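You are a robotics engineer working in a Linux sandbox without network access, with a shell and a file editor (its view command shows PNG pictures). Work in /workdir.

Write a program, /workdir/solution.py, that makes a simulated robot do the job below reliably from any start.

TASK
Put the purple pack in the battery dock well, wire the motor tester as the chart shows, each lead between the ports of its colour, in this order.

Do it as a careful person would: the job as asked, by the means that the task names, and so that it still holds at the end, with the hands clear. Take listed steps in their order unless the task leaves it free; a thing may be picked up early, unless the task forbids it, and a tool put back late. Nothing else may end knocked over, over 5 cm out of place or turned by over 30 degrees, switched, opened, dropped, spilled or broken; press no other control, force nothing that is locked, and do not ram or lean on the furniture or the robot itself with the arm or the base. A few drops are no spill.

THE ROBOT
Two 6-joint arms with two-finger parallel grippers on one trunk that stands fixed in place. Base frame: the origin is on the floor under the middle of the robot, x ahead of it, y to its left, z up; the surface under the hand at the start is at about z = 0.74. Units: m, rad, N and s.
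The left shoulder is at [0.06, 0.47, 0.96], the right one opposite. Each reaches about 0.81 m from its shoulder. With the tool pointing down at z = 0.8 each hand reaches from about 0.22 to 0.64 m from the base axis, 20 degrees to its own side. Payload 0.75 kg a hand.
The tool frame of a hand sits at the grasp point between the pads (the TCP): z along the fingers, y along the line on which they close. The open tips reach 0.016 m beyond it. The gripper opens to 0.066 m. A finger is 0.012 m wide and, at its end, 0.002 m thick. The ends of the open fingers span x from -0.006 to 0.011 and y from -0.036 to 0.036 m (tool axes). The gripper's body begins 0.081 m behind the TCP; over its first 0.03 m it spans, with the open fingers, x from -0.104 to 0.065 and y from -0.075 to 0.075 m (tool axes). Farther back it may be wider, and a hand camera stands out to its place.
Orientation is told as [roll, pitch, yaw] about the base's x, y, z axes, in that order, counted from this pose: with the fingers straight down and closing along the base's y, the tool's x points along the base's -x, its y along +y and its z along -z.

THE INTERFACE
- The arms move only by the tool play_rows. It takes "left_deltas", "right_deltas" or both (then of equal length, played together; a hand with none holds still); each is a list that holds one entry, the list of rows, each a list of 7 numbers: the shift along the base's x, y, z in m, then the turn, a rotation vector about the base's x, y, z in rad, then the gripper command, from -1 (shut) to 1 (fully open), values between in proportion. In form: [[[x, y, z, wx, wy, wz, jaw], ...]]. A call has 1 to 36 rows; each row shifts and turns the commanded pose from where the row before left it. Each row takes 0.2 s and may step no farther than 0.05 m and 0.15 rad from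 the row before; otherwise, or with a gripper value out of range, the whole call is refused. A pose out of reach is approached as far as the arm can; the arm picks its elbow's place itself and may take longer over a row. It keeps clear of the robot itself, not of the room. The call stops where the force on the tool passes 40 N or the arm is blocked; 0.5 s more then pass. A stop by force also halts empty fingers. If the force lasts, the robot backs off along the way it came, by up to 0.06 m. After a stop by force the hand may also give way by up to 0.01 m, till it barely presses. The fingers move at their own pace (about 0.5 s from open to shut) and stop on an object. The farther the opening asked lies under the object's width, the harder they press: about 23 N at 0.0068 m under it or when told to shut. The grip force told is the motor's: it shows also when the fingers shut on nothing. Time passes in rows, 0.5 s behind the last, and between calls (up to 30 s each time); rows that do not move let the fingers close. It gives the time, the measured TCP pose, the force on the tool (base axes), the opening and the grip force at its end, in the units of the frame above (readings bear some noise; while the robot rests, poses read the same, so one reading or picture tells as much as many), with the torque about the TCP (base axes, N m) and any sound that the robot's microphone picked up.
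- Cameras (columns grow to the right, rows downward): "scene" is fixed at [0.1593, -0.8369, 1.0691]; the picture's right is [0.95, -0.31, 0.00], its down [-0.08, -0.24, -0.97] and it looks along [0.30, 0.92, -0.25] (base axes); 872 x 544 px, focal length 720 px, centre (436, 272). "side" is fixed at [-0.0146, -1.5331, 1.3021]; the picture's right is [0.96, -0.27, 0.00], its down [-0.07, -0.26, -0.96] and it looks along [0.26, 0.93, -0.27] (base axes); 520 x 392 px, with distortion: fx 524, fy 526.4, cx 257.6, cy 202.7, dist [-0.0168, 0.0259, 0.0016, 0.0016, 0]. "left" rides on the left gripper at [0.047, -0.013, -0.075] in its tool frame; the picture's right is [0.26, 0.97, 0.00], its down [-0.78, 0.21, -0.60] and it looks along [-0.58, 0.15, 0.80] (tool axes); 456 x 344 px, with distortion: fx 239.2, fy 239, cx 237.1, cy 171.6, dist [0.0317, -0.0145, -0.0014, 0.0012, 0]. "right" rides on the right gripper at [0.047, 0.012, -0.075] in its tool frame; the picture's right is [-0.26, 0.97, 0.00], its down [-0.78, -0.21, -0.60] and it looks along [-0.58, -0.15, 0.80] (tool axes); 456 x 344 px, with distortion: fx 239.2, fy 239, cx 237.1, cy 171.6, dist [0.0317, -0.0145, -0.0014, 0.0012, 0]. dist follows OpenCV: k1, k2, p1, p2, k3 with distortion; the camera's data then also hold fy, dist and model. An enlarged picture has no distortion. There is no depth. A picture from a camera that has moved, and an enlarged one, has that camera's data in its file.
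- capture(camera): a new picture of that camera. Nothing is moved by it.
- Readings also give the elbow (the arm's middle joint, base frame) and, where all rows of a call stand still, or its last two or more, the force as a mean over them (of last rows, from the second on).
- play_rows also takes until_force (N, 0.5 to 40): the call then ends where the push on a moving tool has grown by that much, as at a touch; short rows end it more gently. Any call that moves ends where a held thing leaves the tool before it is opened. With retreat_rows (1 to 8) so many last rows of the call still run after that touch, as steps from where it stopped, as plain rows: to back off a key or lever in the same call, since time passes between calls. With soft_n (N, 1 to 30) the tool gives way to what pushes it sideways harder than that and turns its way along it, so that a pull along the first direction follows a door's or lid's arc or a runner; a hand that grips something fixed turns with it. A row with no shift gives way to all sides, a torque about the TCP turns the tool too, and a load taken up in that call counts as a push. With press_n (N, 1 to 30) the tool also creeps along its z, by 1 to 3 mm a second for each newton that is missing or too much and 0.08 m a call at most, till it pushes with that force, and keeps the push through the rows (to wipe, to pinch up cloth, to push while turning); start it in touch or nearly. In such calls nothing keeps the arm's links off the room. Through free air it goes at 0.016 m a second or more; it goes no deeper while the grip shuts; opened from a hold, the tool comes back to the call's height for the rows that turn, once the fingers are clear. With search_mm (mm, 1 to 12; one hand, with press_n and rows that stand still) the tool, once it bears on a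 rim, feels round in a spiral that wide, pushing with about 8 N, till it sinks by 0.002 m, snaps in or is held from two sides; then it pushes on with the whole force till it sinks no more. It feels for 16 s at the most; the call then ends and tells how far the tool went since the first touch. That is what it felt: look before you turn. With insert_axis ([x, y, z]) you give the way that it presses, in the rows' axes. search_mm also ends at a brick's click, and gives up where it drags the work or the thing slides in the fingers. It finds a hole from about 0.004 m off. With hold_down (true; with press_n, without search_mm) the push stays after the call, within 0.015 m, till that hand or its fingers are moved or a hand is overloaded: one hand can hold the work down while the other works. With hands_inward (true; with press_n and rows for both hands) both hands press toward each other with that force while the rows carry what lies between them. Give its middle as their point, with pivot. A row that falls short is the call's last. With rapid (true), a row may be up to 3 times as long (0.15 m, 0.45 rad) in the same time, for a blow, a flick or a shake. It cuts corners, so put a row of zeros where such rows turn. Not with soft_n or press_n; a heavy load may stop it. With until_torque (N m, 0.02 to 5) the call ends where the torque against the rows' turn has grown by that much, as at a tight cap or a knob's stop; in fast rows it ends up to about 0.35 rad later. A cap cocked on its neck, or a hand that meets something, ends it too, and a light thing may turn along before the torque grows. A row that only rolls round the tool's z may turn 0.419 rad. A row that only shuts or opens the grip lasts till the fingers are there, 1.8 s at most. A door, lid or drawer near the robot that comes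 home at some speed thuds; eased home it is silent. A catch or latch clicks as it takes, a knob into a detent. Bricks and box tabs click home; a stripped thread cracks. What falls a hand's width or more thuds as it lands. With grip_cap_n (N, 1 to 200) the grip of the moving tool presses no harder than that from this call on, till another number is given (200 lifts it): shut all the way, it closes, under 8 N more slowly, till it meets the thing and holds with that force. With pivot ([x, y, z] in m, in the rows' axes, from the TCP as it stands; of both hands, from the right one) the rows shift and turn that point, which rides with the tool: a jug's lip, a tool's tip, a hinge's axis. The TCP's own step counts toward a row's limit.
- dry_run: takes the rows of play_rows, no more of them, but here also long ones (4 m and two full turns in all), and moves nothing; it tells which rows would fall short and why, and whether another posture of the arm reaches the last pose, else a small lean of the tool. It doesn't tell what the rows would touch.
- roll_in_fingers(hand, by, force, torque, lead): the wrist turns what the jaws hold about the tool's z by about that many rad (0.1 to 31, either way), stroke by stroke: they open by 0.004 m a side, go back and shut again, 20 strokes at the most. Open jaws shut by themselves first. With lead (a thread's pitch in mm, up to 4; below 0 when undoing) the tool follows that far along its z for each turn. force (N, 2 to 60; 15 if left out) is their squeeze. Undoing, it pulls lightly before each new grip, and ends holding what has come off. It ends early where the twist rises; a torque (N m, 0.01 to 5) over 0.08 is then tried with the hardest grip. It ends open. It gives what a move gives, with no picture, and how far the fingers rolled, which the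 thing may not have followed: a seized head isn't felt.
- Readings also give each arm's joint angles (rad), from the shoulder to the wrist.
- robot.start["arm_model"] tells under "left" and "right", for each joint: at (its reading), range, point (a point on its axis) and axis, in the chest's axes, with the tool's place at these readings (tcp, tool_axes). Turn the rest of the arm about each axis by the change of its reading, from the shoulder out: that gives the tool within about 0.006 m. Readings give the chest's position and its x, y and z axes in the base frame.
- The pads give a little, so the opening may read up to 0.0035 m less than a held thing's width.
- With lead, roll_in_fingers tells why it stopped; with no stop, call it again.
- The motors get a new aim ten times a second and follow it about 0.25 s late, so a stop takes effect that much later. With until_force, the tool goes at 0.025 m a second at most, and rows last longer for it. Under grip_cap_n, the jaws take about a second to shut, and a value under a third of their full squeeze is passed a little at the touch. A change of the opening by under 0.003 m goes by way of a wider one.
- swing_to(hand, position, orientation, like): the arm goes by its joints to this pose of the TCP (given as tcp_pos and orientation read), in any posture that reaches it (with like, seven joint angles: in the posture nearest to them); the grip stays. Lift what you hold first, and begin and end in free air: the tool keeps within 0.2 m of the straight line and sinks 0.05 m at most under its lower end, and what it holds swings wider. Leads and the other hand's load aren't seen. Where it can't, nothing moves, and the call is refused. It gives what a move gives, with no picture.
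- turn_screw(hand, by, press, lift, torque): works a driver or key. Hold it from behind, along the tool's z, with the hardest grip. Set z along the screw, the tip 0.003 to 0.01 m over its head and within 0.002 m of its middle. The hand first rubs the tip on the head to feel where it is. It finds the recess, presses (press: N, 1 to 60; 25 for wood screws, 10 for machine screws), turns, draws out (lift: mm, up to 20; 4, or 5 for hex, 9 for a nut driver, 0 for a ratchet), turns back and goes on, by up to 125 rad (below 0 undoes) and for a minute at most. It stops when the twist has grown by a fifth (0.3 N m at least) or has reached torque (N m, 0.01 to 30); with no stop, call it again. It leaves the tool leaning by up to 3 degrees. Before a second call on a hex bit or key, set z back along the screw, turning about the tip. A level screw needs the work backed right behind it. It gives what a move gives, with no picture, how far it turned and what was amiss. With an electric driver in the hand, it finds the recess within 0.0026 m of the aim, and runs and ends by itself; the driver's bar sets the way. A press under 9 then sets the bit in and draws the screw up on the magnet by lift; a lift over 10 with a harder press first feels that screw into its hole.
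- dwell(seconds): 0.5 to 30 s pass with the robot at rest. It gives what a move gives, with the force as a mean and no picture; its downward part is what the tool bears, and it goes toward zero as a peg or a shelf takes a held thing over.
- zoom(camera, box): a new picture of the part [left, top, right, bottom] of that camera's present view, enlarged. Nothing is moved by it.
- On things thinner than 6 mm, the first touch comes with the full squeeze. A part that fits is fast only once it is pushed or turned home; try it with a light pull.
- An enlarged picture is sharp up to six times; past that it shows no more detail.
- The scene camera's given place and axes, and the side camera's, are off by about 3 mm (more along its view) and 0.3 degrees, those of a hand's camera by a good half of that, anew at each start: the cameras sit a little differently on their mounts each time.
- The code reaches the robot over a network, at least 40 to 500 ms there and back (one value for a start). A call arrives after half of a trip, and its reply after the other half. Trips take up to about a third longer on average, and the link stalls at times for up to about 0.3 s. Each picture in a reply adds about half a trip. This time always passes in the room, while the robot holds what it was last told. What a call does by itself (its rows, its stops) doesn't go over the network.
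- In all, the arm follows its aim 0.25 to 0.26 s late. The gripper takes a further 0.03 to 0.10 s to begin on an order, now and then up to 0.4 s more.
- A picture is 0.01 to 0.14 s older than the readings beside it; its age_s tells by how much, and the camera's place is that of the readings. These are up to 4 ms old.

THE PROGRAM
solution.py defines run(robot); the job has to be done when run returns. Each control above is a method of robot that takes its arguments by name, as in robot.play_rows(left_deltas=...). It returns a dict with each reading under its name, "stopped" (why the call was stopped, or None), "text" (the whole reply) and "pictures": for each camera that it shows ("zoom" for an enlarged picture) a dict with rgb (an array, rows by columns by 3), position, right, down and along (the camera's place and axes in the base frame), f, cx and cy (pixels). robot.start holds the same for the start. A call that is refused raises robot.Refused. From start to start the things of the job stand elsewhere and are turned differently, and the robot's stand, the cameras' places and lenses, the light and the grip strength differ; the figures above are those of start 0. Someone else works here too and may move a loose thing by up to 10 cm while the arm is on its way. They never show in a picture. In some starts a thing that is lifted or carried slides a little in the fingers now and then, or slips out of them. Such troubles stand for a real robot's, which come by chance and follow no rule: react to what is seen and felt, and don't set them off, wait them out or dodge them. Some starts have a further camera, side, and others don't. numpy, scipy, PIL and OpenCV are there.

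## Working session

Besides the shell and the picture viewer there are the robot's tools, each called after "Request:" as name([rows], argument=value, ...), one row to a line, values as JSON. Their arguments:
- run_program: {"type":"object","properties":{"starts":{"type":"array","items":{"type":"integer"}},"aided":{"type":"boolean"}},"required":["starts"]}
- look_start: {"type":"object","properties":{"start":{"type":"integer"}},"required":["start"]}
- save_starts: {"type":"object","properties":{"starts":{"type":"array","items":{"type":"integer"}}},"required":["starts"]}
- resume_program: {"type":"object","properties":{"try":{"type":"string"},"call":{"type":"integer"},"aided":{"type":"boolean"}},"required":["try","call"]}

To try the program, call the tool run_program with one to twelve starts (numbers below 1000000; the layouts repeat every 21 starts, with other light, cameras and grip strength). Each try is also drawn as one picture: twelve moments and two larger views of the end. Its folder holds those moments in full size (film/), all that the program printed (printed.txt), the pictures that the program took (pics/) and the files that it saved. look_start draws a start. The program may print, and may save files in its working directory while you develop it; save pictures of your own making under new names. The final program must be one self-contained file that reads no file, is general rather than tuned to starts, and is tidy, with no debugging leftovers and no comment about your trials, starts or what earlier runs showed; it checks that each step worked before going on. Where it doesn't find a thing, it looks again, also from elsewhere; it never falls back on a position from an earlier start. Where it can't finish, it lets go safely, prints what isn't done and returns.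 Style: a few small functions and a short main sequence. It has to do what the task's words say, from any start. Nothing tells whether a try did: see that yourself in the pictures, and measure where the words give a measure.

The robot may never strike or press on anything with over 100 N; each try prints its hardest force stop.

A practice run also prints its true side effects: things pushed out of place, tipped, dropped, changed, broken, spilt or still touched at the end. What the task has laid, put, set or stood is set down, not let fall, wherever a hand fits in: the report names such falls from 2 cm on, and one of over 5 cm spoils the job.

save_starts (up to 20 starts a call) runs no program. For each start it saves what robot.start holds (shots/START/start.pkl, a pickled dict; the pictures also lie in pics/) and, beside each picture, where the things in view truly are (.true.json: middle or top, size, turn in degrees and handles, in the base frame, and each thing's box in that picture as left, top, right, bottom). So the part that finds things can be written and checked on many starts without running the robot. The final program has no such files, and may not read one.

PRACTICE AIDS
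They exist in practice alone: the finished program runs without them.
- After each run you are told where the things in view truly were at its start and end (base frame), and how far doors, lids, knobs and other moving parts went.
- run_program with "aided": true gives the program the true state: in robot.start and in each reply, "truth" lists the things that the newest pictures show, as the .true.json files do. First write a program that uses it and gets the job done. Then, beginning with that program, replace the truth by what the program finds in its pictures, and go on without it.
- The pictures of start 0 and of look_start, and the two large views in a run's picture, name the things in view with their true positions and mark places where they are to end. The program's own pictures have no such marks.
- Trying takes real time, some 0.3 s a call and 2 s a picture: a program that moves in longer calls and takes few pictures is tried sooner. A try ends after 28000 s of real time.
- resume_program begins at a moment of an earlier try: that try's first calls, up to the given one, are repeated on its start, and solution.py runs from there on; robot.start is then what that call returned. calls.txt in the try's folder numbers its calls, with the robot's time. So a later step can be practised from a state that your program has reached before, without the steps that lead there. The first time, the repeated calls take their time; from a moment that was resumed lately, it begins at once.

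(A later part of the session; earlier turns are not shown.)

```bash
cd /workdir/src; cat e_plan.py f_job.py g_pack.py
```

```text
# ---------------------------------------------------------------- planning

@dataclass(eq=False)
class Port:
    """A port, and whether a pin is in it, has been heard to snap in, and has been seen to stand high."""
    name: str
    colour: str
    p: np.ndarray
    filled: bool = False
    snapped: bool = False
    high: bool = False
    retries: int = 0

    @property
    def done(self):
        return self.filled and self.snapped and not self.high

    @property
    def seat(self):
        """The pose of a plug that is right home."""
        return Plug(self.colour, self.p + UP * FRONT, frame(-UP, Y))


@dataclass(order=True)
class Option:
    """A pose of an arm's pads; lower costs are better."""
    cost: float
    arm: Arm = field(compare=False, default=None)
    p: np.ndarray = field(compare=False, default=None)
    R: np.ndarray = field(compare=False, default=None)


# The part of the robot's own stand that reaches over the table, in the base frame.
STAND = mm(0, 190, -600, 600, 775, 830)


def block(x, y, z, pitch=16):
    return np.array(list(itertools.product(*(np.linspace(a, b, (b - a) // pitch + 2) for a, b in (x, y, z))))) * MM


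def hand_points(gap, side):
    """Points on the fingers, the gripper's body and its two cameras, from the pads."""
    parts = [block((-36, 33), (-75, 75), (-96, -81), 24), block((-30, 30), (-30, 30), (-200, -130), 40),
             block((41, 65), (-12, 12), (-91, -67)) + [0, 13 * MM * side, 0],
             mm(*[(x, y, z) for x, z in ((-103, -95), (-113, -117), (-75, -100), (-50, -105)) for y in (-22, 0, 22)])]
    for sections in (finger_sections(gap, -1), finger_sections(gap, 1)):
        parts += [a + (b - a) * t for a, b in zip(sections, sections[1:]) for t in (0, 0.25, 0.5, 0.75)]
    return np.concatenate(parts) - PAD


def strain(q):
    """How near joint angles come to a stretched arm, a straight wrist or a limit."""
    easy, hard = np.array([0.8, 0.5, -1.8, -2.2, -2.5]), np.array([0.5, 0.2, -2.08, -2.85, -2.95])
    shares = (easy - [q[2], q[4], -q[4], -abs(q[3]), -abs(q[5])]) / (easy - hard)
    return np.inf if shares.max() > 1 else 2 * (np.maximum(shares, 0)**2).sum()


def crowding(bench, options, gap):
    """How near the hand comes to the table, the chart, the stand or an obstacle, for each of the options."""
    arm = options[0].arm
    local = hand_points(gap, arm.side)
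    points = np.array([option.p + local @ option.R.T for option in options], np.float32)
    room = np.minimum(points[..., 2], 0.85 * (bench.depth - points[..., 0]) + 0.5 * points[..., 2])
    for box in np.float32([*bench.obstacles, STAND + np.repeat(arm.errors[12:], 2)]):
        outside = np.maximum(box[0::2] - points, points - box[1::2])
        room = np.minimum(room, np.linalg.norm(np.maximum(outside, 0), axis=2) + np.minimum(outside.max(2), 0))
    lever = np.linalg.norm(local, axis=1)
    least = (room / lever)[:, lever > 25 * MM].min(1)
    return np.where((least < 0.04) | (room.min(1) < -0.5 * MM), np.inf, 2 * ramp(least, 0.2, 0.04)**2)


def best(bench, options, gap):
    """The option of one arm that costs least, with strain and crowding counted in."""
    options = [Option(o.cost + strain(o.arm.solve(o.p, o.R)), o.arm, o.p, o.R) for o in options if o.R[2, 2] < -0.4]
    options = sorted(o for o in options if o.cost < np.inf)[:150]
    if options:
        for option, extra in zip(options, crowding(bench, options, gap)):
            option.cost += extra
    return min(options, default=Option(np.inf))


def needed(option, what):
    if option.cost == np.inf:
        raise Setback("no pose " + what)
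    return option


def plan_pose(bench, arm, target, distance, heading, lean):
    """A pose with about this heading and lean that has the target so far beyond the pads, in the camera's view."""
    options, ahead = [], np.array([-0.1 * distance, 0, distance])
    for spin, more, roll in itertools.product((0, -25, 25, -50, 50, -90, 90), (0, -15, 15, -30, 30), (0, -15, 15, -30, 30)):
        R = tool(heading + spin, lean + more, roll)
        options.append(Option(abs(spin) / 50 + abs(more) / 30 + abs(roll) / 30, arm, target - R @ ahead, R))
    return best(bench, options, FULL_OPENING)


def opening_for(plug):
    return 2 * plug.size[1] + 10 * MM


def plan_grasp(bench, arm, plug, loyalty=0):
    """The fingers close across the body, at a slant that spares the pivoting if there is room for that.

    Otherwise they take the plug near their tips, since it slides deeper as it is pivoted.
    A flat plug that is taken on edge goes in only at the least slant.
    `loyalty` favours the hand's present axes; those that have failed on this plug are avoided.
    """
    failed = [miss.R for miss in bench.misses_at(plug) if miss.arm is arm]
    air = plug.p[2] - plug.size[0] - ground(plug.p, bench.solids)
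    centre = plug.p - UP * air * (abs(air) < 2.5 * MM)
    options, tips = [], np.concatenate([finger_sections(opening_for(plug), side)[0] for side in (-1, 1)]) - PAD
    rolls = [(side + roll, abs(roll) / 12) for side in (0, 180) for roll in (-16, -8, 0, 8, 16)]
    rolls += [(side + roll, 1 + abs(roll) / 40) for side in (90, 270) for roll in (-36, -24, -12, 0, 12, 24, 36)]
    for roll, penalty in rolls if plug.keyed else [(roll, 0) for roll in range(0, 360, 10)]:
        for slant in (40, 46, 52, 70, 80, 90, 100, 110, 120, 130):
            R = plug.R @ rot_z(np.radians(roll)) @ rot_y(-np.radians(slant))
            shallow = (slant > 60) * (2.5 if plug.keyed else 1.2) * MM
            p = centre - shallow * R[:, 2]
            points = p + tips @ R.T
            lift = max(0, (ground(points, bench.solids) - points[:, 2]).max() + 0.4 * MM)
            cost = abs(slant - 46) / 40 if slant < 60 else 1.2 + ramp(slant, 90, 130)
            cost += 3 * (slant > 40 and plug.within(p, R).on_edge)
            cost += (loyalty and loyalty * angle(R, arm.pose()[1])) + sum(2 * ramp(angle(R, old), 0.8, 0.2) for old in failed)
            if lift + shallow < 4.6 * MM:
                options.append(Option(cost + penalty + 2 * R[2, 1]**2 + (lift / 0.005)**2, arm, p + UP * lift, R))
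    return best(bench, options, opening_for(plug))


def heading_of(R):
    return np.degrees(np.arctan2(-R[0, 1], R[1, 1]))


def plan_insertion(bench, arm, port, held=None):
    held, options = held or Plug(port.colour, PAD, rot_y(np.radians(48))), []
    for spin in (0, 180) if held.keyed else range(-80, 90, 10):
        R = tool(spin, 0) @ held.R.T
        options.append(Option((heading_of(R) / 60)**2, arm, port.seat.p + R @ (PAD - held.p), R))
    return best(bench, options, 20 * MM)


def plan_release(bench, arm, held, spots, azimuth):
    """A pose that lays the held plug on one of the spots (cost, place), pointing about that way.

    A flat plug that is held on edge is rolled, so that it comes to lie on its broad side.
    """
    options, rolls = [], [(-0.66, 0), (0.66, 0), (0, 3)] if held.on_edge else [(0, 0)]
    for (cost, spot), spin, dip, (roll, penalty) in itertools.product(spots, range(-150, 181, 30), range(0, 61, 15), rolls):
        axis = direction(azimuth + np.radians(spin), np.radians(dip))
        R = frame(axis, np.cross(axis, UP)) @ rot_z(roll) @ rot_y(-np.radians(held.slant))
        p = spot + UP * max((12 + 6 * abs(roll)) * MM, 5 * MM - held.size[2] * axis[2]) + R @ (PAD - held.p)
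        options.append(Option(cost + penalty + abs(spin) / 90 + (dip / 35)**2, arm, p, R))
    return best(bench, options, opening_for(held))


EDGE_BEFORE, EDGE_AFTER = mm(-11.5, 0, 30), mm(-9.3, 0, 1.5)


def plan_pivot(bench, arm, anchor):
    """The pose in which the edge of a box has pushed the held plug's tail up against the fingers."""
    edges = [(mm(-63, y, 34), 0) for y in (100, 120, 140, 160, 180, 200, 295)]
    edges += [(bench.pack[0] + mm(-47.5, 0, 25), 0), (bench.pack[0] + mm(-15, -23, 25), 90)]
    options = []
    for (point, heading), lean, roll in itertools.product(edges, (-5, 5, 12, 20), (-20, -10, 0, 10, 20)):
        R = tool(heading, lean, roll)
        pull = 0 if anchor is None else (max(np.linalg.norm(point - anchor) - 0.11, 0) / 0.035)**2
        cost = ((lean - 5) / 15)**2 + (roll / 12)**2 + pull + (point[2] < TOP)
        options.append(Option(cost, arm, point - R @ (EDGE_AFTER + mm(0, 0, 5) - PAD), R))
    return best(bench, options, 12 * MM)


DOCKED = mm(0, 0, 4), np.eye(3)
BESIDE_DOCK = mm(20, -110, 0)
PACK_LIFT = 24 * MM


def pack_grips():
    """Costs and poses of the pads in the pack's frame; the fingertips stay above the dock's walls."""
    for raised, heading, lean, along in itertools.product((0, 4), (0, 180), range(-32, 45, 8), (-12, 0, 12)):
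        R = tool(heading, lean)
        depth = ((finger_sections(0, 1)[0] - PAD) @ R[2]).min()
        yield (lean / 45)**2 + abs(along) / 20 + raised, mm(along, 0, 14.5 + raised) - UP * depth, R


def plan_carry(bench, arm, start, goal):
    """The cheapest way to carry the pack level from one pose to the other: cost, grip and the pack's poses."""
    plans = [(np.inf, None, None)]
    yaw = np.arctan2(start[1][1, 0], start[1][0, 0])
    turn = rotvec(goal[1] @ rot_z(-yaw))[2]
    for spin in (turn, turn - 2 * np.pi * np.sign(turn)):
        steps = np.linspace(0, 1, int(abs(spin) / 0.4) + 3)
        way = [(np.r_[start[0][:2] + (goal[0] - start[0])[:2] * t, PACK_LIFT], rot_z(yaw + spin * t)) for t in steps]
        for cost, pad, axes in pack_grips():
            options = [Option(0, arm, p + R @ pad, R @ axes) for p, R in (start, *way, goal)]
            joints = np.array([arm.solve(option.p, option.R) for option in options])
            cost += max(map(strain, joints)) + abs(spin) / 6
            if cost < min(plan[0] for plan in plans) and np.abs(np.diff(joints, axis=0)).max() < 1.2:
                plans.append((cost + crowding(bench, options, FULL_OPENING).max(), (pad, axes), way))
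    return min(plans, key=lambda plan: plan[0])


def plan_pack(bench, arm, pose):
    """Grip, way and goal of the pack's next move: into the dock, or to where it can be gripped better."""
    plans = [(*plan_carry(bench, arm, pose, DOCKED), DOCKED)]
    for yaw in np.radians([0, 40, -40, 80, -80]) if plans[0][0] > 2.5 else []:
        halt = BESIDE_DOCK, rot_z(yaw)
        cost, grip, way = plan_carry(bench, arm, pose, halt)
        plans.append((cost + plan_carry(bench, arm, halt, DOCKED)[0] + 0.5, grip, way, halt))
    return min(plans, key=lambda plan: plan[0])


# ---------------------------------------------------------------- the job's state

# A keep-out zone for whatever stands beyond the mat's left end.
BEYOND = mm(-130, 0, 525, 900, 0, 45)
# The tester's display; the dock, the tester's lettering, the rims of the base plates and the chart's foot.
LOOKALIKES = dict(black=mm((-58, -34, 86, 166, 34, 34)),
                  white=mm((-68, 68, -42, 42, 0, 16), (38, 58, 100, 168, 34, 34), (-75, -64, 66, 241, 3, 3),
                           (-75, -64, 256, 419, 3, 3), *[(95, 150, y, y + 100, 0, 0) for y in range(0, 600, 100)]))


class Bench:
    """The arms, and what is known of the things on the bench."""

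    def __init__(self, arms):
        self.arms, self.pack, self.depth = arms, None, 0.1
        self.overview, self.rng = [], np.random.default_rng(0)
        self.workers, self.hint, self.misses, self.failures = {}, None, [], 0
        self.leads = {colour: [Port("motor", colour, mm(x, 282, 34)), Port("tester", colour, mm(x, 212, 34))]
                      for colour, x in PORT_ROW.items()}
        self.leads["white"].reverse()
        for colour, x in SUPPLY_ROW.items():
            self.leads[colour] = [Port("tester", colour, mm(x, 92, 34)), Port("pack", colour, mm(35 * np.sign(x), 0, 29))]

    def note_docked(self, p, R):
        self.pack, self.depth = ((p + R @ mm(0, 0, 25)) * [1, 1, 0] + DOCKED[0], rot_z(rotvec(R)[2])), 0.1
        for colour, x in SUPPLY_ROW.items():
            self.leads[colour][1].p[:2] = (p + R @ mm(35 * np.sign(x), 0, 25))[:2]

    @property
    def ports(self):
        return [port for ports in self.leads.values() for port in ports]

    @property
    def missing(self):
        """The ports that still need a plug, or another try at seating it."""
        return [port for port in self.ports if not port.filled or not port.done and port.retries < 5]

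    @property
    def popped(self):
        """Whether a plug has been heard to come out."""
        return any("pop" in arm.heard for arm in self.arms)

    @property
    def solids(self):
        return np.vstack([SOLIDS, mm(-48, 48, -23.5, 23.5, 0, 28.5)]) if self.pack else SOLIDS

    @property
    def obstacles(self):
        """The solids, the plugs that are in, and the loops of the finished leads."""
        boxes = [*self.solids, BEYOND]
        for ports in self.leads.values():
            points = np.array([port.p for port in ports if port.filled])
            if len(points):
                low, high = points.min(0) - mm(7, 7, 0), points.max(0) + mm(7, 7, 40 * len(points))
                boxes.append(np.c_[low, high].ravel())
        return np.array(boxes)

    def lookalikes(self, colour):
        """The corners of the fixed things that might be taken for a plug of this colour."""
        boxes = [mm(-27, 27, 312, 407, 0, 52), mm(-58, 58, -32, 32, 0, 29), BEYOND]
        if colour in PORT_ROW:
            boxes += [mm(PORT_ROW[colour] - 10, PORT_ROW[colour] + 10, y - 16, y + 16, 34, 34) for y in (187, 307)]
        else:
            boxes += [mm(SUPPLY_ROW[colour] - 9, SUPPLY_ROW[colour] + 9, 102, 134, 34, 34)]
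        return [corners(box) for box in (*boxes, *LOOKALIKES.get(colour, ()))]

    def anchor(self, colour):
        """Where the cable leaves the lead's plug that is in, if one is."""
        return next((port.seat.p - UP * TAIL for port in self.leads[colour] if port.filled), None)

    def misses_at(self, plug):
        """The grasps that have failed where this plug lies."""
        return [miss for miss in self.misses if np.linalg.norm(miss.p - plug.p) < 0.02]

    def loose_plugs(self, views, colour, centre, reach):
        """The plugs that the views show near the centre, but for those that are in."""
        region = np.repeat(centre[:2], 2) + reach * np.array([-1, 1, -1, 1])
        seats = [port.seat.p for port in self.leads[colour] if port.filled]
        plugs = find_plugs(views, colour, self.solids, self.lookalikes(colour), region)
        return [plug for plug in plugs if all(np.linalg.norm(plug.p - seat - UP * 0.01) > 0.03 for seat in seats)]


def travel(bench, arm, p, R, at=PAD, least=0.06):
    """Parks the other arm, then goes to the pose, crossing over no lower than is safe."""
    for other in bench.arms:
        if other is not arm:
            park(bench, other)
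    cross(bench, arm, p, R, at, least)


def cross(bench, arm, p, R, at, least):
    here, axes = arm.pose(at)
    for height in np.arange(least, 0.25, 0.025):
        rise, fall = ((np.r_[point[:2], max(point[2], height)], turn) for point, turn in ((here, axes), (p, R)))
        way = arm.path(arm.solve(*rise, at), *fall, at, 0.5)
        if crowding(bench, [Option(0, arm, *arm.pose(PAD, q)) for q in way], max(arm.opening, arm.gap)).max() < 1.5:
            break
    stops = [pose for pose, end in ((rise, here), (fall, p)) if pose[0][2] > end[2] + 5 * MM]
    arm.move(*stops, (p, R), at=at)


def park(bench, arm):
    if not arm.parked:
        cross(bench, arm, np.array([0.27, -0.36 * arm.side, 1.02]) + arm.errors[12:], tool(0, 0), PAD, 0.15)
        arm.parked = True


def look_at(bench, arm, target, distance, heading, lean):
    pose = needed(plan_pose(bench, arm, target, distance, heading, lean), "to look from")
    arm.opening = FULL_OPENING
    travel(bench, arm, pose.p, pose.R)
    return arm.look()


# Where each hand looks to cover its half of the bench: x, y, distance, heading and lean.
SURVEY = dict(left=[(-60, 250, 220, -10, 0), (-30, 250, 120, 5, 42), (-170, 110, 190, -40, 0), (-170, 260, 200, -90, -10),
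                    (-170, 440, 210, -90, -10), (-160, 380, 190, 60, -20)],
              right=[(-60, 40, 220, 10, 0), (-30, 50, 120, 0, 42), (-170, 50, 200, 80, -10), (-170, -130, 210, 90, -10),
                     (20, -120, 200, 20, 0)])


def survey(bench, arm):
    """Takes the overview of one half, each time from other places; the pictures also calibrate the arm."""
    spots = SURVEY[arm.name] + (arm.fixes > 0) * bench.rng.uniform(-1, 1, 5) * [40, 40, 20, 35, 8]
    views = [look_at(bench, arm, mm(x, y, 0), distance * MM, heading, lean) for x, y, distance, heading, lean in spots]
    if sum(view.located for view in views) < 2:
        raise Setback("the bench cannot be made out")
    bench.overview = [view for view in bench.overview if view.hand != arm.name] + views
    return views


# ---------------------------------------------------------------- docking the pack

def sight_pack(bench, arm, views):
    """The pack's pose, from a new view aimed at the place where these views show it."""
    score, pose = max(map(find_pack, views), key=lambda found: found[0])
    for heading in (20, 80, -30) if score else ():
        bench.depth = max(0.1, pose[0][0] + 0.055)
        score, seen = find_pack(look_at(bench, arm, pose[0] + UP * 0.025, 0.13, heading, 5))
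        if score > 40 and np.linalg.norm(seen[0] - pose[0]) < 0.03:
            return seen
        pose = seen or pose
    raise Setback("the pack is not in sight")


def track_pack(view, pose):
    score, pose = fit_pack(view, pose, np.r_[mm(2, 2, 2), 0.03, 0.05, 0.03])
    if score < 22:
        raise Setback("the pack is not where it was")
    return pose


def is_docked(pose):
    miss = difference(pose, DOCKED)
    return bool(np.all(np.abs(miss) < np.r_[mm(5, 4, 3), 0.09, 0.11, 0.07]))


def check_pack_grip(arm):
    if not 42 * MM < arm.gap < 49 * MM:
        raise Setback("the pack is not between the fingers")


def grasp_pack(bench, arm, pose, pad, axes):
    arm.opening = FULL_OPENING
    for height in (0.065, 0.025):
        travel(bench, arm, pose[0] + pose[1] @ pad + UP * height, pose[1] @ axes, least=height)
        pose = track_pack(arm.look(), pose)
    p, R = pose[0] + pose[1] @ pad, pose[1] @ axes
    arm.move((p + UP * 5 * MM, R), speed=0.4)
    arm.nudge(p, R)
    arm.settle(p, R, tolerance=1.2 * MM)
    arm.grip(0, grip_cap_n=200)
    check_pack_grip(arm)


def lower_pack(arm, goal, pad, axes):
    """Measures the pack in the fingers and lowers it till it stands on the goal; off a rim it lifts and tries anew."""
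    at, turn = PAD - axes.T @ pad, axes.T
    for shift in mm((0, 0, 0), (0, 0, 0), (1.5, 0, 0), (-1.5, 0, 0), (0, 1.5, 0), (0, -1.5, 0)):
        check_pack_grip(arm)
        pose = track_pack(arm.look(), (arm.pose(at)[0], arm.pose()[1] @ turn))
        p, R = arm.pose(np.zeros(3))
        at, turn = R.T @ (pose[0] - p), R.T @ pose[1]
        p, R = goal[0] + shift, goal[1] @ turn.T
        arm.descend(p + UP * 13.5 * MM, R, at)
        arm.shift(p + UP * 9 * MM, at)
        for height, push in ((5, 0.5), (1, 0.5), (-1, 1), (-2, 2)):
            arm.nudge(p + UP * max(height * MM, arm.pose(at)[0][2] - p[2] - 5 * MM), R, at, push)
        if arm.pose(at)[0][2] < p[2] + 2.5 * MM:
            return
        arm.move((p + UP * 19 * MM, R), at=at, speed=0.3)
    raise Setback("the pack does not go down")


def release_pack(arm):
    arm.nudge(*arm.pose(), push=0)
    arm.grip(FULL_OPENING)
    arm.lift(0.05)


def move_pack(bench, arm, pose):
    cost, grip, way, goal = plan_pack(bench, arm, pose)
    if cost == np.inf:
        raise Setback("no way to carry the pack")
    grasp_pack(bench, arm, pose, *grip)
    arm.move(*[(p + R @ grip[0], R @ grip[1]) for p, R in way], speed=0.7)
    lower_pack(arm, goal, *grip)
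    release_pack(arm)
    return arm.look()


def dock_pack(bench):
    """Moves the pack till it is seen to lie in the dock."""
    arm = bench.arms[1]
    views = survey(bench, arm)
    for _ in range(4):
        pose = sight_pack(bench, arm, views)
        if is_docked(pose):
            bench.hint = None
            return bench.note_docked(*pose)
        views = [move_pack(bench, arm, pose)]
    raise Setback("the pack does not come to lie in the dock")


def check_docked(bench, arm):
    """Measures the pack anew, as it has some play in the dock."""
    pose = track_pack(look_at(bench, arm, mm(0, 0, 29), 0.11, bench.rng.uniform(-20, 20), 10), bench.pack)
    if not is_docked(pose):
        raise Setback("the pack is not seen in its dock")
    bench.note_docked(*pose)
```

```bash
cd /workdir/src; diff <(cat ../dev/old34/[a-h]_*.py) <(cat [a-h]_*.py); cat z_dev.py x6.py; cat sm.sh lg.sh; du -sh /workdir/runs; df -h /workdir | tail -1
```

```text
1016a1017
>     A flat plug that is taken on edge goes in only at the least slant.
1019a1021,1022
>     air = plug.p[2] - plug.size[0] - ground(plug.p, bench.solids)
>     centre = plug.p - UP * air * (abs(air) < 2.5 * MM)
1027c1030
<             p = plug.p - shallow * R[:, 2]
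---
>             p = centre - shallow * R[:, 2]
1030a1034
>             cost += 3 * (slant > 40 and plug.within(p, R).on_edge)
1153,1154c1157,1158
<         """The ports that still need a plug, or another push on it."""
<         return [port for port in self.ports if not port.filled or not port.done and port.retries < 3]
---
>         """The ports that still need a plug, or another try at seating it."""
>         return [port for port in self.ports if not port.filled or not port.done and port.retries < 5]
1353a1358,1359
> # A clear place on the tester's top, for the lead that is too short to lie on the mat once one plug is in.
> SHELF = mm(-26, 128, 34)
1508c1514
<     """Lays the held plug on bare mat: before its partner if that is in, else where both arms reach it."""
---
>     """Lays the held plug on a clear spot: near its partner if that is in, else where both arms reach it."""
1511a1518,1519
>     elif arm.held.on_edge:
>         places = [SHELF]
1552c1560
<         landing, side, lean = mm(-32, 128, 34), -1, 30
---
>         landing, side, lean = SHELF, -1, 30
1556c1564
<     landing = landing + (bench.failures > 2) * bench.rng.uniform(-1, 1, 3) * mm(15, 20, 0)
---
>     landing = landing + (bench.failures > 2 or port.retries > 0) * bench.rng.uniform(-1, 1, 3) * mm(15, 20, 0)
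1630c1638
<         arm.held, port.filled, port.snapped, port.retries = None, True, False, 0
---
>         arm.held, port.filled, port.snapped = None, True, False
1668,1669c1676,1677
< def seen_high(view, port):
<     """Whether the view shows the plug standing high in its port; None if it does not show it clearly."""
---
> def judge_port(view, port):
>     """What the view shows: the port "bare", or its plug "high" or "home"; None if that is unclear."""
1672,1677c1680,1684
<     return rise > (2.8 if plug.keyed else 1.8) * MM if plug.score > 0.26 and rise > -2.5 * MM else None
< 
< 
< def is_bare(view, port):
<     match = edge_responses(view, np.array(hole(port.colour, *port.p / MM)), [], 3)[0]
<     return match.max(1).sum() > 3.5
---
>     shows_plug = plug.score > 0.26 and rise > -2.5 * MM
>     shows_hole = edge_responses(view, np.array(hole(port.colour, *port.p / MM)), [], 3)[0].max(1).sum() > 3.5
>     if shows_plug == shows_hole:
>         return None
>     return "bare" if shows_hole else "high" if rise > (2.8 if plug.keyed else 1.8) * MM else "home"
1681c1688,1691
<     """Looks at the plugs in neighbouring ports from one side after another; gives those that stay unseen."""
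---
>     """Looks at the plugs in neighbouring ports from one side after another; gives those that stay unseen.
> 
>     A fault counts once two views have shown it.
>     """
1688,1691c1698,1700
<                 port.filled = not is_bare(view, port)
<                 verdicts[port].append(seen_high(view, port))
<                 port.high = verdicts[port].count(True) > 1
<             ports = [port for port in ports if port.filled and not port.high and False not in verdicts[port]]
---
>                 verdicts[port].append(judge_port(view, port))
>                 port.filled, port.high = verdicts[port].count("bare") < 2, verdicts[port].count("high") > 1
>             ports = [port for port in ports if port.filled and not port.high and "home" not in verdicts[port]]
1741a1751,1760
> def reseat(bench, arm, port):
>     """Pushes a doubtful plug once more; if that has not helped, takes it out, as a cable may lie under it."""
>     port.retries += 1
>     if port.retries % 2:
>         press_home(arm, port, *take_seated(bench, arm, port))
>     else:
>         pull_out(bench, arm, port)
>         lay_down(bench, arm)
> 
> 
1755,1756c1774
<         port.retries += 1
<         press_home(arm, port, *take_seated(bench, arm, port))
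---
>         reseat(bench, arm, port)
1759c1777
<         plug_in(bench, arm, partner if port.name == "pack" else port)
---
>         plug_in(bench, arm, lead[0])
1791c1809
<     for _ in range(3 * len(bench.ports)):
---
>     for _ in range(2 * len(bench.ports)):


# ======== development only
import pickle, time, os, glob, traceback
np.set_printoptions(precision=4, suppress=True, linewidth=190, legacy='1.25')
def log(*a): open('log.txt', 'a').write('%d t=%.0f ' % (REC.n, REC.t) + ' '.join(map(str, a)) + '\n')
def r1(v): return '[' + ' '.join('%.1f' % x for x in np.asarray(v) * 1e3) + ']'
class Recorder:
    def __init__(s, robot):
        global REC; REC = s
        s.robot, s.start, s.Refused, s.n, s.pics, s.t = robot, robot.start, robot.Refused, 0, 0, robot.start.get('t', 0)
        s.truth = robot.start.get('truth'); s.f = open('rec.pkl', 'wb'); s.origin = None; s.scene_pic = robot.start.get('pictures', {}).get('scene')
        for t in s.truth or []:
            if 'dock' in t['name']: s.origin = np.r_[t['top'][:2], .74]
    def keep(s, **kw): pickle.dump(dict(n=s.n, pic=s.pics, truth=s.truth, origin=s.origin, **kw), s.f); s.f.flush()
    def __getattr__(s, name):
        def call(**kw):
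            r = getattr(s.robot, name)(**kw); s.n += 1; s.t = r.get('t', s.t); s.truth = r.get('truth', s.truth); s.pics += len(r.get('pictures', {}))
            ex = {k: v for k, v in r.items() if k in ('heard', 'stopped') and v}
            if ex: log('   !', ex)
            s.keep(kind='call', name=name, kw=kw, r={k: v for k, v in r.items() if k not in ('pictures', 'text', 'truth')})
            return r
        return call
def slim(v): return {k: x for k, x in v.__dict__.items() if k not in ('rgb', 'log', 'free', 'smooth')} | dict(mask=cv2.imencode('.png', np.uint8(v.free * 255))[1])
def fat(d):
    v = View.__new__(View); v.__dict__.update(d); v.rgb = cv2.imdecode(d['png'], 1); v.smooth = cv2.GaussianBlur(v.rgb.astype(np.float32), (0, 0), 0.8)
    v.log = np.log(v.smooth + 25); v.free = cv2.imdecode(d['mask'], 0).astype(np.float32) / 255; return v
def hl(R):
    e = Rotation.from_matrix(R @ FINGERS_DOWN).as_euler('xyz', degrees=True); return '%d/%d/%d' % (round(e[2]), round(-e[1]), round(e[0]))
def trace(name, after=None, before=None, owner=None):
    f = getattr(owner, name) if owner else globals()[name]
    def g(*a, **kw):
        if before: before(*a, **kw)
        r = f(*a, **kw)
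        if after:
            try: after(r, *a, **kw)
            except Exception: log(traceback.format_exc())
        return r
    g.__name__ = name
    setattr(owner, name, g) if owner else globals().__setitem__(name, g)
S = {}
def true_near(colour, p):
    out = []
    for t in REC.truth or []:
        if t['name'] == colour + ' plug' and REC.origin is not None:
            y, k = np.radians([t['yaw'], t['tilt']]); d = np.array([-np.sin(y) * np.sin(k), np.cos(y) * np.sin(k), -np.cos(k)])
            out.append((np.array(t['centre']) - REC.origin + d * (.019 - t['size'][2] / 2), d))
    return min(out, key=lambda t: np.linalg.norm(t[0] - p), default=None)
def ps(p):
    s = '%s az%.0f dip%.0f s%.2f' % (r1(p.p), np.degrees(np.arctan2(p.axis[1], p.axis[0])), -np.degrees(np.arcsin(p.axis[2])), p.score)
    if p.keyed: s += ' roll%.0f' % np.degrees(np.arcsin(p.R[2, 1]))
    t = true_near(p.colour, p.p)
    return s + (' err %s %.0fd' % (r1(p.p - t[0]), np.degrees(np.arccos(min(t[1] @ p.axis, 1)))) if t and np.linalg.norm(t[0] - p.p) < .04 else '')
def after_look(v, s, *a, **kw):
    v.pic = REC.pics; v.gap = s.gap; REC.keep(kind='view', view=slim(v))
    log('    look', s.name, 'pic', v.pic, v.located and '%.0f' % S['score'], 'corr', r1(s.pose()[0] - S['before']), 'at', r1(s.pose()[0]), hl(s.pose()[1]), 'gap %.1f' % (s.gap * 1e3))
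trace('look', after_look, lambda s, *a, **kw: S.update(before=s.pose()[0]), Arm)
trace('locate', lambda r, *a, **kw: S.update(score=r[0]))
def after_fit(r, views, *a):
    REC.keep(kind='fit', plug=(r.colour, r.p, r.R, r.score), pics=[v.pic for v in views], local=abs(views[0].p[2] + .075) < .012); S['fit'] = r
trace('fit_plug', after_fit)
def after_held(h, arm, *a):
    h = arm.held; p, R = arm.pose(np.zeros(3)); t = true_near(h.colour, p); s = ''
    if t: s = 'tip err %s true slant %.0f' % (r1(p + R @ h.tip - t[0] - t[1] * h.size[2]), np.degrees(np.arctan2(t[1] @ R[:, 0], t[1] @ R[:, 2])))
    log('  held', r1(h.p), 'slant %.0f yaw %.1f s%.2f' % (h.slant, np.degrees(h.axis[1]), h.score), s)
trace('measure_held', after_held)
trace('loose_plugs', lambda r, *a: (log('  found', ' | '.join(ps(p) for p in r[:3])), REC.keep(kind='found', plugs=[(p.colour, p.p, p.R, p.score) for p in r[:3]], pics=[v.pic for v in a[1]])), owner=Bench)
trace('choose_plug', lambda r, *a: log(' chosen', r[0].name, r1(r[1].p)))
trace('fit_lying', lambda r, *a: log('  fit', ps(r)))
trace('plan_grasp', lambda r, b, arm, plug, *a: log('  grasp plan', arm.name, '%.1f' % r.cost, r.cost < 99 and (r1(r.p) + ' ' + hl(r.R) + ' slant %.0f' % plug.within(r.p, r.R).slant)))
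trace('grip', lambda r, arm, o, **kw: log('   grip %.0f gap %.1f' % (o * 1e3, arm.gap * 1e3), r1(arm.pose()[0])), owner=Arm)
trace('shift', lambda r, s, p, at: log('      shift to', r1(p), 'off', r1(s.pose(at)[0] - p)), owner=Arm)
trace('find_hole', lambda r, arm, port, *a: log('  IN HOLE' if r else '  MISSED', r1(arm.pose(arm.held.tip)[0] - port.p)))
trace('slide', lambda r, arm, port, tip, R, step, *a: log('  HOME' if step > 0 else '  OUT', r, r1(arm.pose(tip)[0] - port.p)))
trace('press_home', lambda r, arm, port, *a: port.snapped or log('== NOSNAP'))
trace('take_seated', before=lambda *a: log('== REGRIP'))
for name in ('plan_pivot', 'plan_release'): trace(name, lambda r, *a, name=name: log(' ', name, '%.1f' % r.cost, r.cost < 99 and (r1(r.p) + ' ' + hl(r.R))))
trace('plan_pack', lambda r, *a: log(' plan_pack %.1f' % r[0], r[1] and hl(r[1][1]), r1(r[3][0])))
def after_pack(r, *a):
    s = ''
    for t in REC.truth or []:
        if 'pack' in t['name'] and r[1]: s = 'err %s yaw %s tilt %s' % (r1(r[1][0] + r[1][1] @ mm(0, 0, 12.5) - t['centre'] + REC.origin), t['yaw'] + 90, t['tilt'])
    log('  pack %.0f' % r[0], r1(r[1][0]), np.degrees(rotvec(r[1][1])).round(1), s)
trace('fit_pack', after_pack)
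trace('judge_port', lambda r, v, port: log('  seated', {None: 'unseen', 'high': 'HIGH', 'home': 'True', 'bare': 'BARE HIGH'}[r], port.colour, port.name, r1(S['fit'].p - port.seat.p), ps(S['fit'])))
def after_follow(r, s, path, at=PAD, push=None, toward=None):
    REC.keep(kind='follow', hand=s.name, path=path, q=s.q, command=s.command, load=s.load, trail=s.trail, push=push, err=s.pose(at)[0] - s.pose(at, path[-1])[0])
trace('follow', after_follow, owner=Arm)
def after_nudge(r, s, p, R, at=PAD, push=None, toward=None):
    log('      nudge' if push is None else '      push %.1f' % push, 'to', r1(p), 'off', r1(s.pose(at)[0] - p), *(() if push is None else ('F', s.reply[s.name + '_contact_force'], 'gap %.1f' % (s.gap * 1e3))))
trace('nudge', after_nudge, owner=Arm)
def snapshot(bench, *a):
    d = dict(bench.__dict__); d['misses'] = []; d['workers'] = {c: bench.arms.index(a) for c, a in bench.workers.items()}; d['overview'] = [slim(v) | dict(png=cv2.imencode('.png', v.rgb)[1]) for v in bench.overview]
    d['arms'] = [{k: v for k, v in a.__dict__.items() if k != 'robot'} | dict(held=None, reply={k: v for k, v in a.reply.items() if k != 'pictures'}) for a in bench.arms]
    d['leads'] = {c: [p.__dict__ for p in ports] for c, ports in bench.leads.items()}; d['origin'] = REC.origin; d['scene_pic'] = REC.scene_pic
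    pickle.dump(d, open('snap_%d.pkl' % REC.n, 'wb'))
def restore(robot, run, n):
    d = pickle.load(open(glob.glob('/workdir/runs/%s/snap_%d.pkl' % (run.replace('_', '_start'), n))[0], 'rb')); b = Bench([]); REC.n = n; REC.origin = d.pop('origin'); REC.scene_pic = d.pop('scene_pic')
    b.__dict__.update(d); b.overview = [fat(v) for v in d['overview']]; b.leads = {c: [Port(**p) for p in ports] for c, ports in d['leads'].items()}; b.arms = []
    for s in d['arms']: a = Arm.__new__(Arm); a.__dict__.update(s); a.robot = robot; b.arms.append(a)
    b.workers = {c: b.arms[i] for c, i in d['workers'].items()}
    return b
trace('wire_next', before=lambda b: (snapshot(b), b.missing and log('== PLUG', b.missing[0].colour, b.missing[0].name, 'cpu %.0f' % time.process_time())))
trace('inspect', before=lambda b, *a: log('== I'))
trace('pull_out', before=lambda *a: log('== PULL'))
trace('move_pack', before=lambda b, *a: (snapshot(b), log('== PACK')))
def setback_init(s, *a): Exception.__init__(s, *a); log('** SETBACK', *a)
Setback.__init__ = setback_init
def scene(centre, size):
    v = View(REC.scene_pic); u = v.pixel(centre + REC.origin); h = size * v.f / np.linalg.norm(centre + REC.origin - v.p)
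    REC.zoom(camera='scene', box=[float(x) for x in np.clip(np.r_[u - [1.5 * h, h], u + [1.5 * h, h]], 0, [872, 544] * 2)]); log('    scene pic', REC.pics)
trace('start_up', lambda b, *a: REC.origin is None and setattr(REC, 'origin', -b.arms[0].errors[12:]))
_run = run
def run(robot):
    _run(Recorder(robot))
trace('wire_all', lambda r, b: scene(mm(-30, 170, 30), .2))
#!/bin/sh
# compact summary of runs: sm.sh 020
for d in /workdir/runs/$1*; do echo "-- $(basename $d)"; python3 - $d <<'P'
import sys,re
out=''
for l in open(sys.argv[1]+'/log.txt'):
    n,t,rest=l.split(' ',2) if l[0].isdigit() else ('','',l); rest=rest.strip()
    if rest.startswith('== PLUG'): w=rest.split(); out+=('\n' if w[2] not in out.split('\n')[-1][:12] else ' | ')+'%s %s@%s'%(w[2],w[3][0],n)
    elif rest.startswith('== PACK'): out+='PACK@'+n+' '
    elif rest.startswith('** SETBACK'): out+=' **%s@%s**'%(rest[11:],n)
    elif rest.startswith('chosen'): out+=' '+rest.split()[1][0]
    elif rest.startswith('plan_pivot'): out+='p'
    elif rest.startswith('plan_release'): out+='-lay'
    elif rest.startswith('held'): last=re.search(r'slant (\S+)',rest)[1]; dips=0
    elif rest.startswith('shift'): dips=globals().get('dips',0)+1
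    elif rest.startswith('IN HOLE'): out+=' s%s d%d'%(last,dips//4)
    elif rest.startswith('!'): out+=' '+re.sub(r"[{}'!]|heard|: |snap",'',rest).strip()[:60]
    elif rest.startswith('seated'): out+=' %s%s'%('' if 'True' in rest else '!^'['HIGH' in rest]+rest.split()[2][:3],re.search(r' s(-?\d\S+)',rest)[1][1:])
    elif rest.startswith('MISSED'): out+=' MISSED'
    elif rest.startswith('== WIRED'): out+=' => %s %s'%(rest.split()[-1],t)
    elif rest.startswith('=='): out+=' '+rest
print(out.replace('\n',' || '), t)
P
done
#!/bin/sh
# lg.sh 030_55 lo hi [filter]
awk -v lo=$2 -v hi=$3 '$1>=lo && $1<=hi' ../runs/$(echo $1 | sed s/_/_start/)/log.txt | grep -v "${4:-shift to}" | sed 's/ t=[0-9]* */ /' | cut -c1-${W:-150}
6.0G	/workdir/runs
/dev/vda        252G  7.7G   74G  10% /
```

```bash
cd /workdir/src; sh sm.sh 038 | sed -E 's/ == I( !?[a-z]*\.[0-9]+)+//g; s/ +/ /g' | grep -o -E '^-- .*|white.*' | sed -E 's/ \|\| red.*//' | cut -c1-600
```

```text
-- 038_start212
white t@52 lp s52 d1 | white m@103 lpp **no pose to plug in from@147**-lay | white m@152 l s53 d1 || orange m@192 l s55 d1 | orange t@228 lp **the plug is held too near its end@257**-lay | orange t@262 lp s53 d3 || yellow m@334 lp s63 d1 | yellow t@388 lp s58 d1 || blue m@443 lp s55 d1 | blue t@496 lp s51 d1
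-- 038_start213
white t@54 lp s50 d1 | white m@108 lp s55 d1 || orange m@162 l s55 d1 | orange t@198 lp s54 d1 || yellow m@252 lpp s56 d1 | yellow t@319 lp s53 d1 || blue m@373 lp s60 d1 | blue t@422 lp s55 d3
-- 038_start214
white t@72 lp s53 d1 | white m@124 lpp s56 d1 || orange m@194 l s55 d1 | orange t@233 lpp s56 d1 || yellow m@305 lp s48 d1 | yellow t@360 lp s56 d1 || blue m@414 lp s51 d1 | blue t@465 lp s50 d1
-- 038_start215
white t@52 l s55 d1 | white m@90 lpp **no pose to plug in from@139**-lay | white m@144 lpp **no pose to plug in from@192**-lay | white m@197 lpp **no pose to plug in from@273**-lay | white m@278 == PULL == REGRIP pop MISSED s42 d1 | white m@387 lp s39 d6 || orange m@483 l s55 d1 | orange t@523 lp s56 d1 || yellow m@577 lp s58 d1 | yellow t@629 lp s62 d1 || blue m@683 l s54 d1 | blue t@721 lp s56 d1
-- 038_start216
white t@55 l **no pose to grasp from@59** | white t@59 r-lay lp s55 d1 | white m@129 l s53 d2 || orange m@177 l s58 d1 | orange t@214 lp s58 d1 || yellow m@269 l **the plug is not where it was@271** | yellow m@271 l s48 d1 | yellow t@312 lp s59 d1 || blue m@367 lp s61 d1 | blue t@417 lp s60 d1
-- 038_start217
white t@198 l s54 d1 | white m@235 lpp **no pose to plug in from@309**-lay | white m@314 lpp **no pose to plug in from@391**-lay | white m@396 lpp **no pose to plug in from@477**-lay | white m@482 == PULL == REGRIP pop s47 d1 | white m@520 lp s38 d1 || orange m@577 l s55 d1 | orange t@615 lp s63 d3 || yellow m@690 lp s62 d1 | yellow t@742 lp s57 d1 || blue m@797 lp s54 d3 | blue t@869 lp s42 d3
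-- 038_start218
white t@55 l s53 d2 | white m@101 lpp **no pose to plug in from@149**-lay | white m@154 lpp **no pose to plug in from@202**-lay | white m@207 lpp **no pose to plug in from@252**-lay | white m@257 == PULL == REGRIP pop s45 d1 | white m@297 lppp s49 d1 || orange m@396 l s57 d1 | orange t@433 l s55 d1 || yellow m@473 lp s54 d1 | yellow t@525 lp s52 d1 || blue m@579 l s55 d2 | blue t@628 lp s53 d1
-- 038_start219
white t@53 l **the plug is not where it was@55** | white t@55 lpp s55 d1 | white m@123 l **the plug is not where it was@131** | white m@131 r-lay lp s52 d1 || orange m@204 l s54 d1 | orange t@242 lp s52 d1 || yellow m@297 lp s58 d1 | yellow t@354 lp s55 d3 || blue m@426 l s56 d1 | blue t@463 lp s60 d1
-- 038_start220
white t@53 lppp s52 d1 | white m@143 lp s56 d1 || orange m@200 l s57 d1 | orange t@237 lp s58 d1 || yellow m@292 lp s48 d1 | yellow t@343 lp s48 d1 || blue m@403 lp s48 d1 | blue t@456 lp s54 d1
-- 038_start221
white t@56 lp s58 d1 | white m@110 lp s48 d1 || orange m@164 lp s56 d1 | orange t@216 l s57 d1 || yellow m@259 lp s56 d1 | yellow t@311 lp s58 d1 || blue m@365 lp s56 d1 | blue t@415 lp s60 d1
-- 038_start222
white t@78 l **no pose to grasp from@82** | white t@82 lp s57 d1 | white m@137 lp s54 d1 || orange m@193 l s57 d1 | orange t@231 lp s48 d1 || yellow m@288 r-lay lp s60 d1 | yellow t@366 lp s56 d1 || blue m@423 lp s55 d1 | blue t@475 lp s59 d1
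-- 038_start228
white t@64 lp s53 d1 | white m@115 lp s52 d1 || orange m@167 l s57 d1 | orange t@206 lp s50 d1 || yellow m@259 lp s54 d1 | yellow t@309 lp s54 d1 || blue m@361 lp s56 d1 | blue t@410 lp s59 d3
```

```bash
cd /workdir/src; sed -n 1,120p c_plug.py; sed -n 1,60p b_bench.py
```

```text
# ---------------------------------------------------------------- seeing plugs

HUES = dict(orange=-45, yellow=-83, blue=128, red=-4, purple=53)
FRONT, REAR, TAIL = 14 * MM, -10 * MM, -19 * MM


def rings(power, *sections):
    """The vertices of a convex part, from its sections (z, half thickness, half width) in mm."""
    a = np.arange(24) * np.pi / 12
    x, y = (np.sign(c) * np.abs(c)**power for c in (np.cos(a), np.sin(a)))
    return np.concatenate([np.c_[x * s[1], y * s[-1], np.full(24, s[0])] for s in sections]) * MM


RELIEF = rings(1, (-10, 3.75), (-19, 2.35))
ROUND = rings(1, (14, 5.3), (13.4, 5.9), (-9.1, 5.9), (-10, 5))
FLAT = rings(0.27, (14, 4.4, 7.6), (13.6, 4.8, 8), (-9.1, 4.8, 8), (-10, 3.9, 7.1))
JACK = ROUND, RELIEF, rings(1, (14, 1.75), (25.9, 1.75), (27.9, 0.7))
BARREL = ROUND, RELIEF, rings(1, (14, 2.75), (21.8, 2.75), (23, 1.5))
USB = FLAT, RELIEF, rings(0.15, (14, 2.25, 6), (21.5, 2.25, 6), (23, 1, 5))
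SHAPES = dict(white=USB, orange=JACK, yellow=JACK, blue=JACK, red=BARREL, black=BARREL)


@dataclass
class Plug:
    """A plug's pose: p lies on its axis in the body, z points to the pin, y along the body's width."""
    colour: str
    p: np.ndarray
    R: np.ndarray
    score: float = 0

    @property
    def axis(self):
        return self.R[:, 2]

    @property
    def keyed(self):
        return SHAPES[self.colour] is USB

    @property
    def size(self):
        """The body's half thickness and half width, and how far the pin's tip is from p."""
        body, _, pin = SHAPES[self.colour]
        return body[:, 0].max(), body[:, 1].max(), pin[:, 2].max()

    @property
    def tip(self):
        return self.p + self.axis * self.size[2]

    def within(self, p, R):
        return Plug(self.colour, R.T @ (self.p - p), R.T @ self.R, self.score)

    @property
    def slant(self):
        """For a plug told in a tool's frame: the degrees between its axis and the fingers."""
        return np.degrees(np.arctan2(self.axis[0], self.axis[2]))

    @property
    def on_edge(self):
        """For a plug told in a tool's frame: whether it is flat and has its broad sides toward the pads."""
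        return self.keyed and abs(self.R[1, 1]) < 0.7

    @property
    def girth(self):
        """For a plug told in a tool's frame: its width between the pads."""
        return 2 * self.size[0 if self.on_edge else 1]

    def gripped(self, girth):
        """For a plug told in a tool's frame: its pose once the pads have shut to this width on it."""
        on_edge = girth < 2 * self.size[1] - 4 * MM
        return Plug(self.colour, self.p * [1, 0, 1], rot_y(np.radians(self.slant)) @ rot_z(on_edge * np.pi / 2))


def tints(view):
    """Saturation, hue and brightness of each pixel, with the mat as the white balance."""
    log = np.log(view.rgb.astype(np.float32) + 10)
    mat = log[(greenness(view.rgb) > 0.7) & (view.free > 0)]
    log -= np.median(mat, 0) if len(mat) > 500 else np.log([132, 164, 130])
    chroma = (log[..., 0] - log[..., 1] - 0.26) + 1j * (log[..., 2] - log[..., 1] - 0.14)
    return np.abs(chroma), np.angle(chroma, deg=True), log.mean(2)


def likeness(view, colour):
    saturation, hue, light = tints(view)
    if colour == "white":
        return ramp(saturation, 0.2, 0.1) * ramp(light, -0.5, 0.5)
    if colour == "black":
        return ramp(saturation, 0.45, 0.3) * ramp(light, -0.35, -0.95)
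    least = 0.3 if colour in ("orange", "blue") else 0.2
    return ramp(saturation, least, least + 0.2) * ramp(np.abs(hue - HUES[colour]), 24, 14)


def corners(box):
    return np.array(list(itertools.product(box[0:2], box[2:4], box[4:6])))


def colour_map(view, colour, lookalikes):
    """Two layers: how like the colour each pixel is, and whether the pixel counts."""
    rays = view.ray(np.dstack(np.indices(view.free.shape)[::-1]))
    below = view.p[:2] - rays[..., :2] * view.p[2] / np.minimum(rays[..., 2:], -1e-3)
    counts = view.free * ((below > WORKTOP[0::2]) & (below < WORKTOP[1::2])).all(2)
    for points in lookalikes:
        if ((points - view.p) @ view.R[:, 2]).min() > 0.01:
            cv2.fillConvexPoly(counts, cv2.convexHull(np.int32(view.pixel(points))), 0)
    like = np.float32(likeness(view, colour) * counts)
    if colour == "black":
        highlight = np.ones((int(5 * MM * view.f / view.p[2]) | 1,) * 2)
        like = cv2.morphologyEx(like, cv2.MORPH_CLOSE, highlight)
    return np.dstack([like * counts, counts]).astype(np.float32)


def template(colour):
    """Groups of points (along, sideways): the body and the tail, then four that lie outside the plug."""
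    wide = SHAPES[colour] is USB
    side = 10.5 if wide else 8.5
    groups = [itertools.product((-8, -3, 2, 7, 12), (-3.8, 0, 3.8)), [(z, 0) for z in (-13, -16, -20, -24)],
              [(z, side) for z in (-7, -1, 5, 11)], [(z, -side) for z in (-7, -1, 5, 11)],
              [(-15, -6.5), (-15, 6.5), (-22, -5.5), (-22, 5.5)], [(26 if wide else 17.5, y) for y in (-4.5, -3, 3, 4.5)]]
    groups = [list(group) for group in groups]
    return np.concatenate(groups) * MM, np.repeat(np.eye(6), [len(group) for group in groups], 0)

# ---------------------------------------------------------------- the bench

PAINT = dict(mat=(100, 135, 105), table=(195, 160, 118), tester=(78, 93, 102), motor=(103, 91, 83),
             dock=(224, 195, 162), ring=(165, 152, 140), purple=(150, 58, 165), white=(250, 240, 220),
             orange=(243, 118, 35), yellow=(237, 195, 39), blue=(46, 92, 170), red=(205, 40, 30),
             black=(32, 26, 22), shade=(70, 30, 80))
TOP = 34 * MM
PORT_ROW = dict(white=48, orange=16, yellow=-16, blue=-48)
SUPPLY_ROW = dict(red=18, black=-18)
MAT = mm(-261.9, 92.8, -177.6, 521.9)
WORKTOP = mm(-294, 140, -250, 700)
SOLIDS = mm((-63, 63, 78, 229, 0, 33.5), (-63, 63, 268, 322, 0, 33.5), (-25, 25, 322, 405, 0, 48),
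            (-75, 75, 66, 241, 0, 3.5), (-75, 75, 256, 419, 0, 3.5), (-66, 66, -41, 41, 0, 3.5),
            (-54, 54, -29, 29, 0, 16))


def edge(a, b, left, right, count, ridge=False):
    """Model rows along a level edge (mm): place, direction, colour step from right to left, ridge flag."""
    a, b = mm(*a), mm(*b)
    step = np.log(np.add(PAINT[left], 25.0) / np.add(PAINT[right], 25.0))
    return [[*(a + (b - a) * t), *unit(b - a), *step, ridge] for t in (np.arange(count) + 0.5) / count]


def rectangle(x, y, z, dx, dy, inner, outer, counts, cut=1.5):
    corners = np.array([(x - dx, y - dy, z), (x + dx, y - dy, z), (x + dx, y + dy, z), (x - dx, y + dy, z)])
    rows = []
    for k, (a, b) in enumerate(zip(corners, np.roll(corners, -1, 0))):
        rows += edge(a + cut * unit(b - a), b - cut * unit(b - a), inner, outer, counts[k % 2])
    return rows


def hole(colour, x, y, z):
    """The rim of a port's hole."""
    if colour == "white":
        return rectangle(x, y, z, 2.55, 6.4, "black", "ring", (1, 3), 0.5)
    rows, radius = [], 3.05 if colour in SUPPLY_ROW else 2.05
    for a in np.arange(8) * np.pi / 4:
        rim, tangent = (x, y, z) + radius * rot_z(a)[:, 0], 0.1 * rot_z(a)[:, 1]
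        rows += edge(rim - tangent, rim + tangent, "black", "ring", 1)
    return rows


def bench_model():
    """The mat with its grid, the coloured labels with their ports, the display and the dock."""
    rows = rectangle(-84.55, 172.15, 0, 177.35, 349.75, "mat", "table", (24, 48))
    for x in np.arange(-227.27, 80, 50):
        rows += edge((x, -155, 0), (x, 500, 0), "white", "mat", 80, ridge=True)
    for y in np.arange(-147.95, 510, 50):
        rows += edge((-240, y, 0), (70, y, 0), "white", "mat", 40, ridge=True)
    for colour, x in PORT_ROW.items():
        for box, label, port in (("tester", 187.1, 212), ("motor", 307.2, 282)):
            rows += rectangle(x, label, 34, 7.6, 13.1, colour, box, (4, 6)) + hole(colour, x, port, 34)
    for colour, x in SUPPLY_ROW.items():
        rows += rectangle(x, 118.05, 34, 6.5, 14.05, colour, "tester", (4, 6)) + hole(colour, x, 92, 34)
    rows += rectangle(-46, 126.1, 34, 9.9, 38, "black", "tester", (4, 14))
    rows += rectangle(0, 0, 3.4, 66, 40, "dock", "mat", (20, 12), 3)
    return np.array(rows)


BENCH = bench_model()
```

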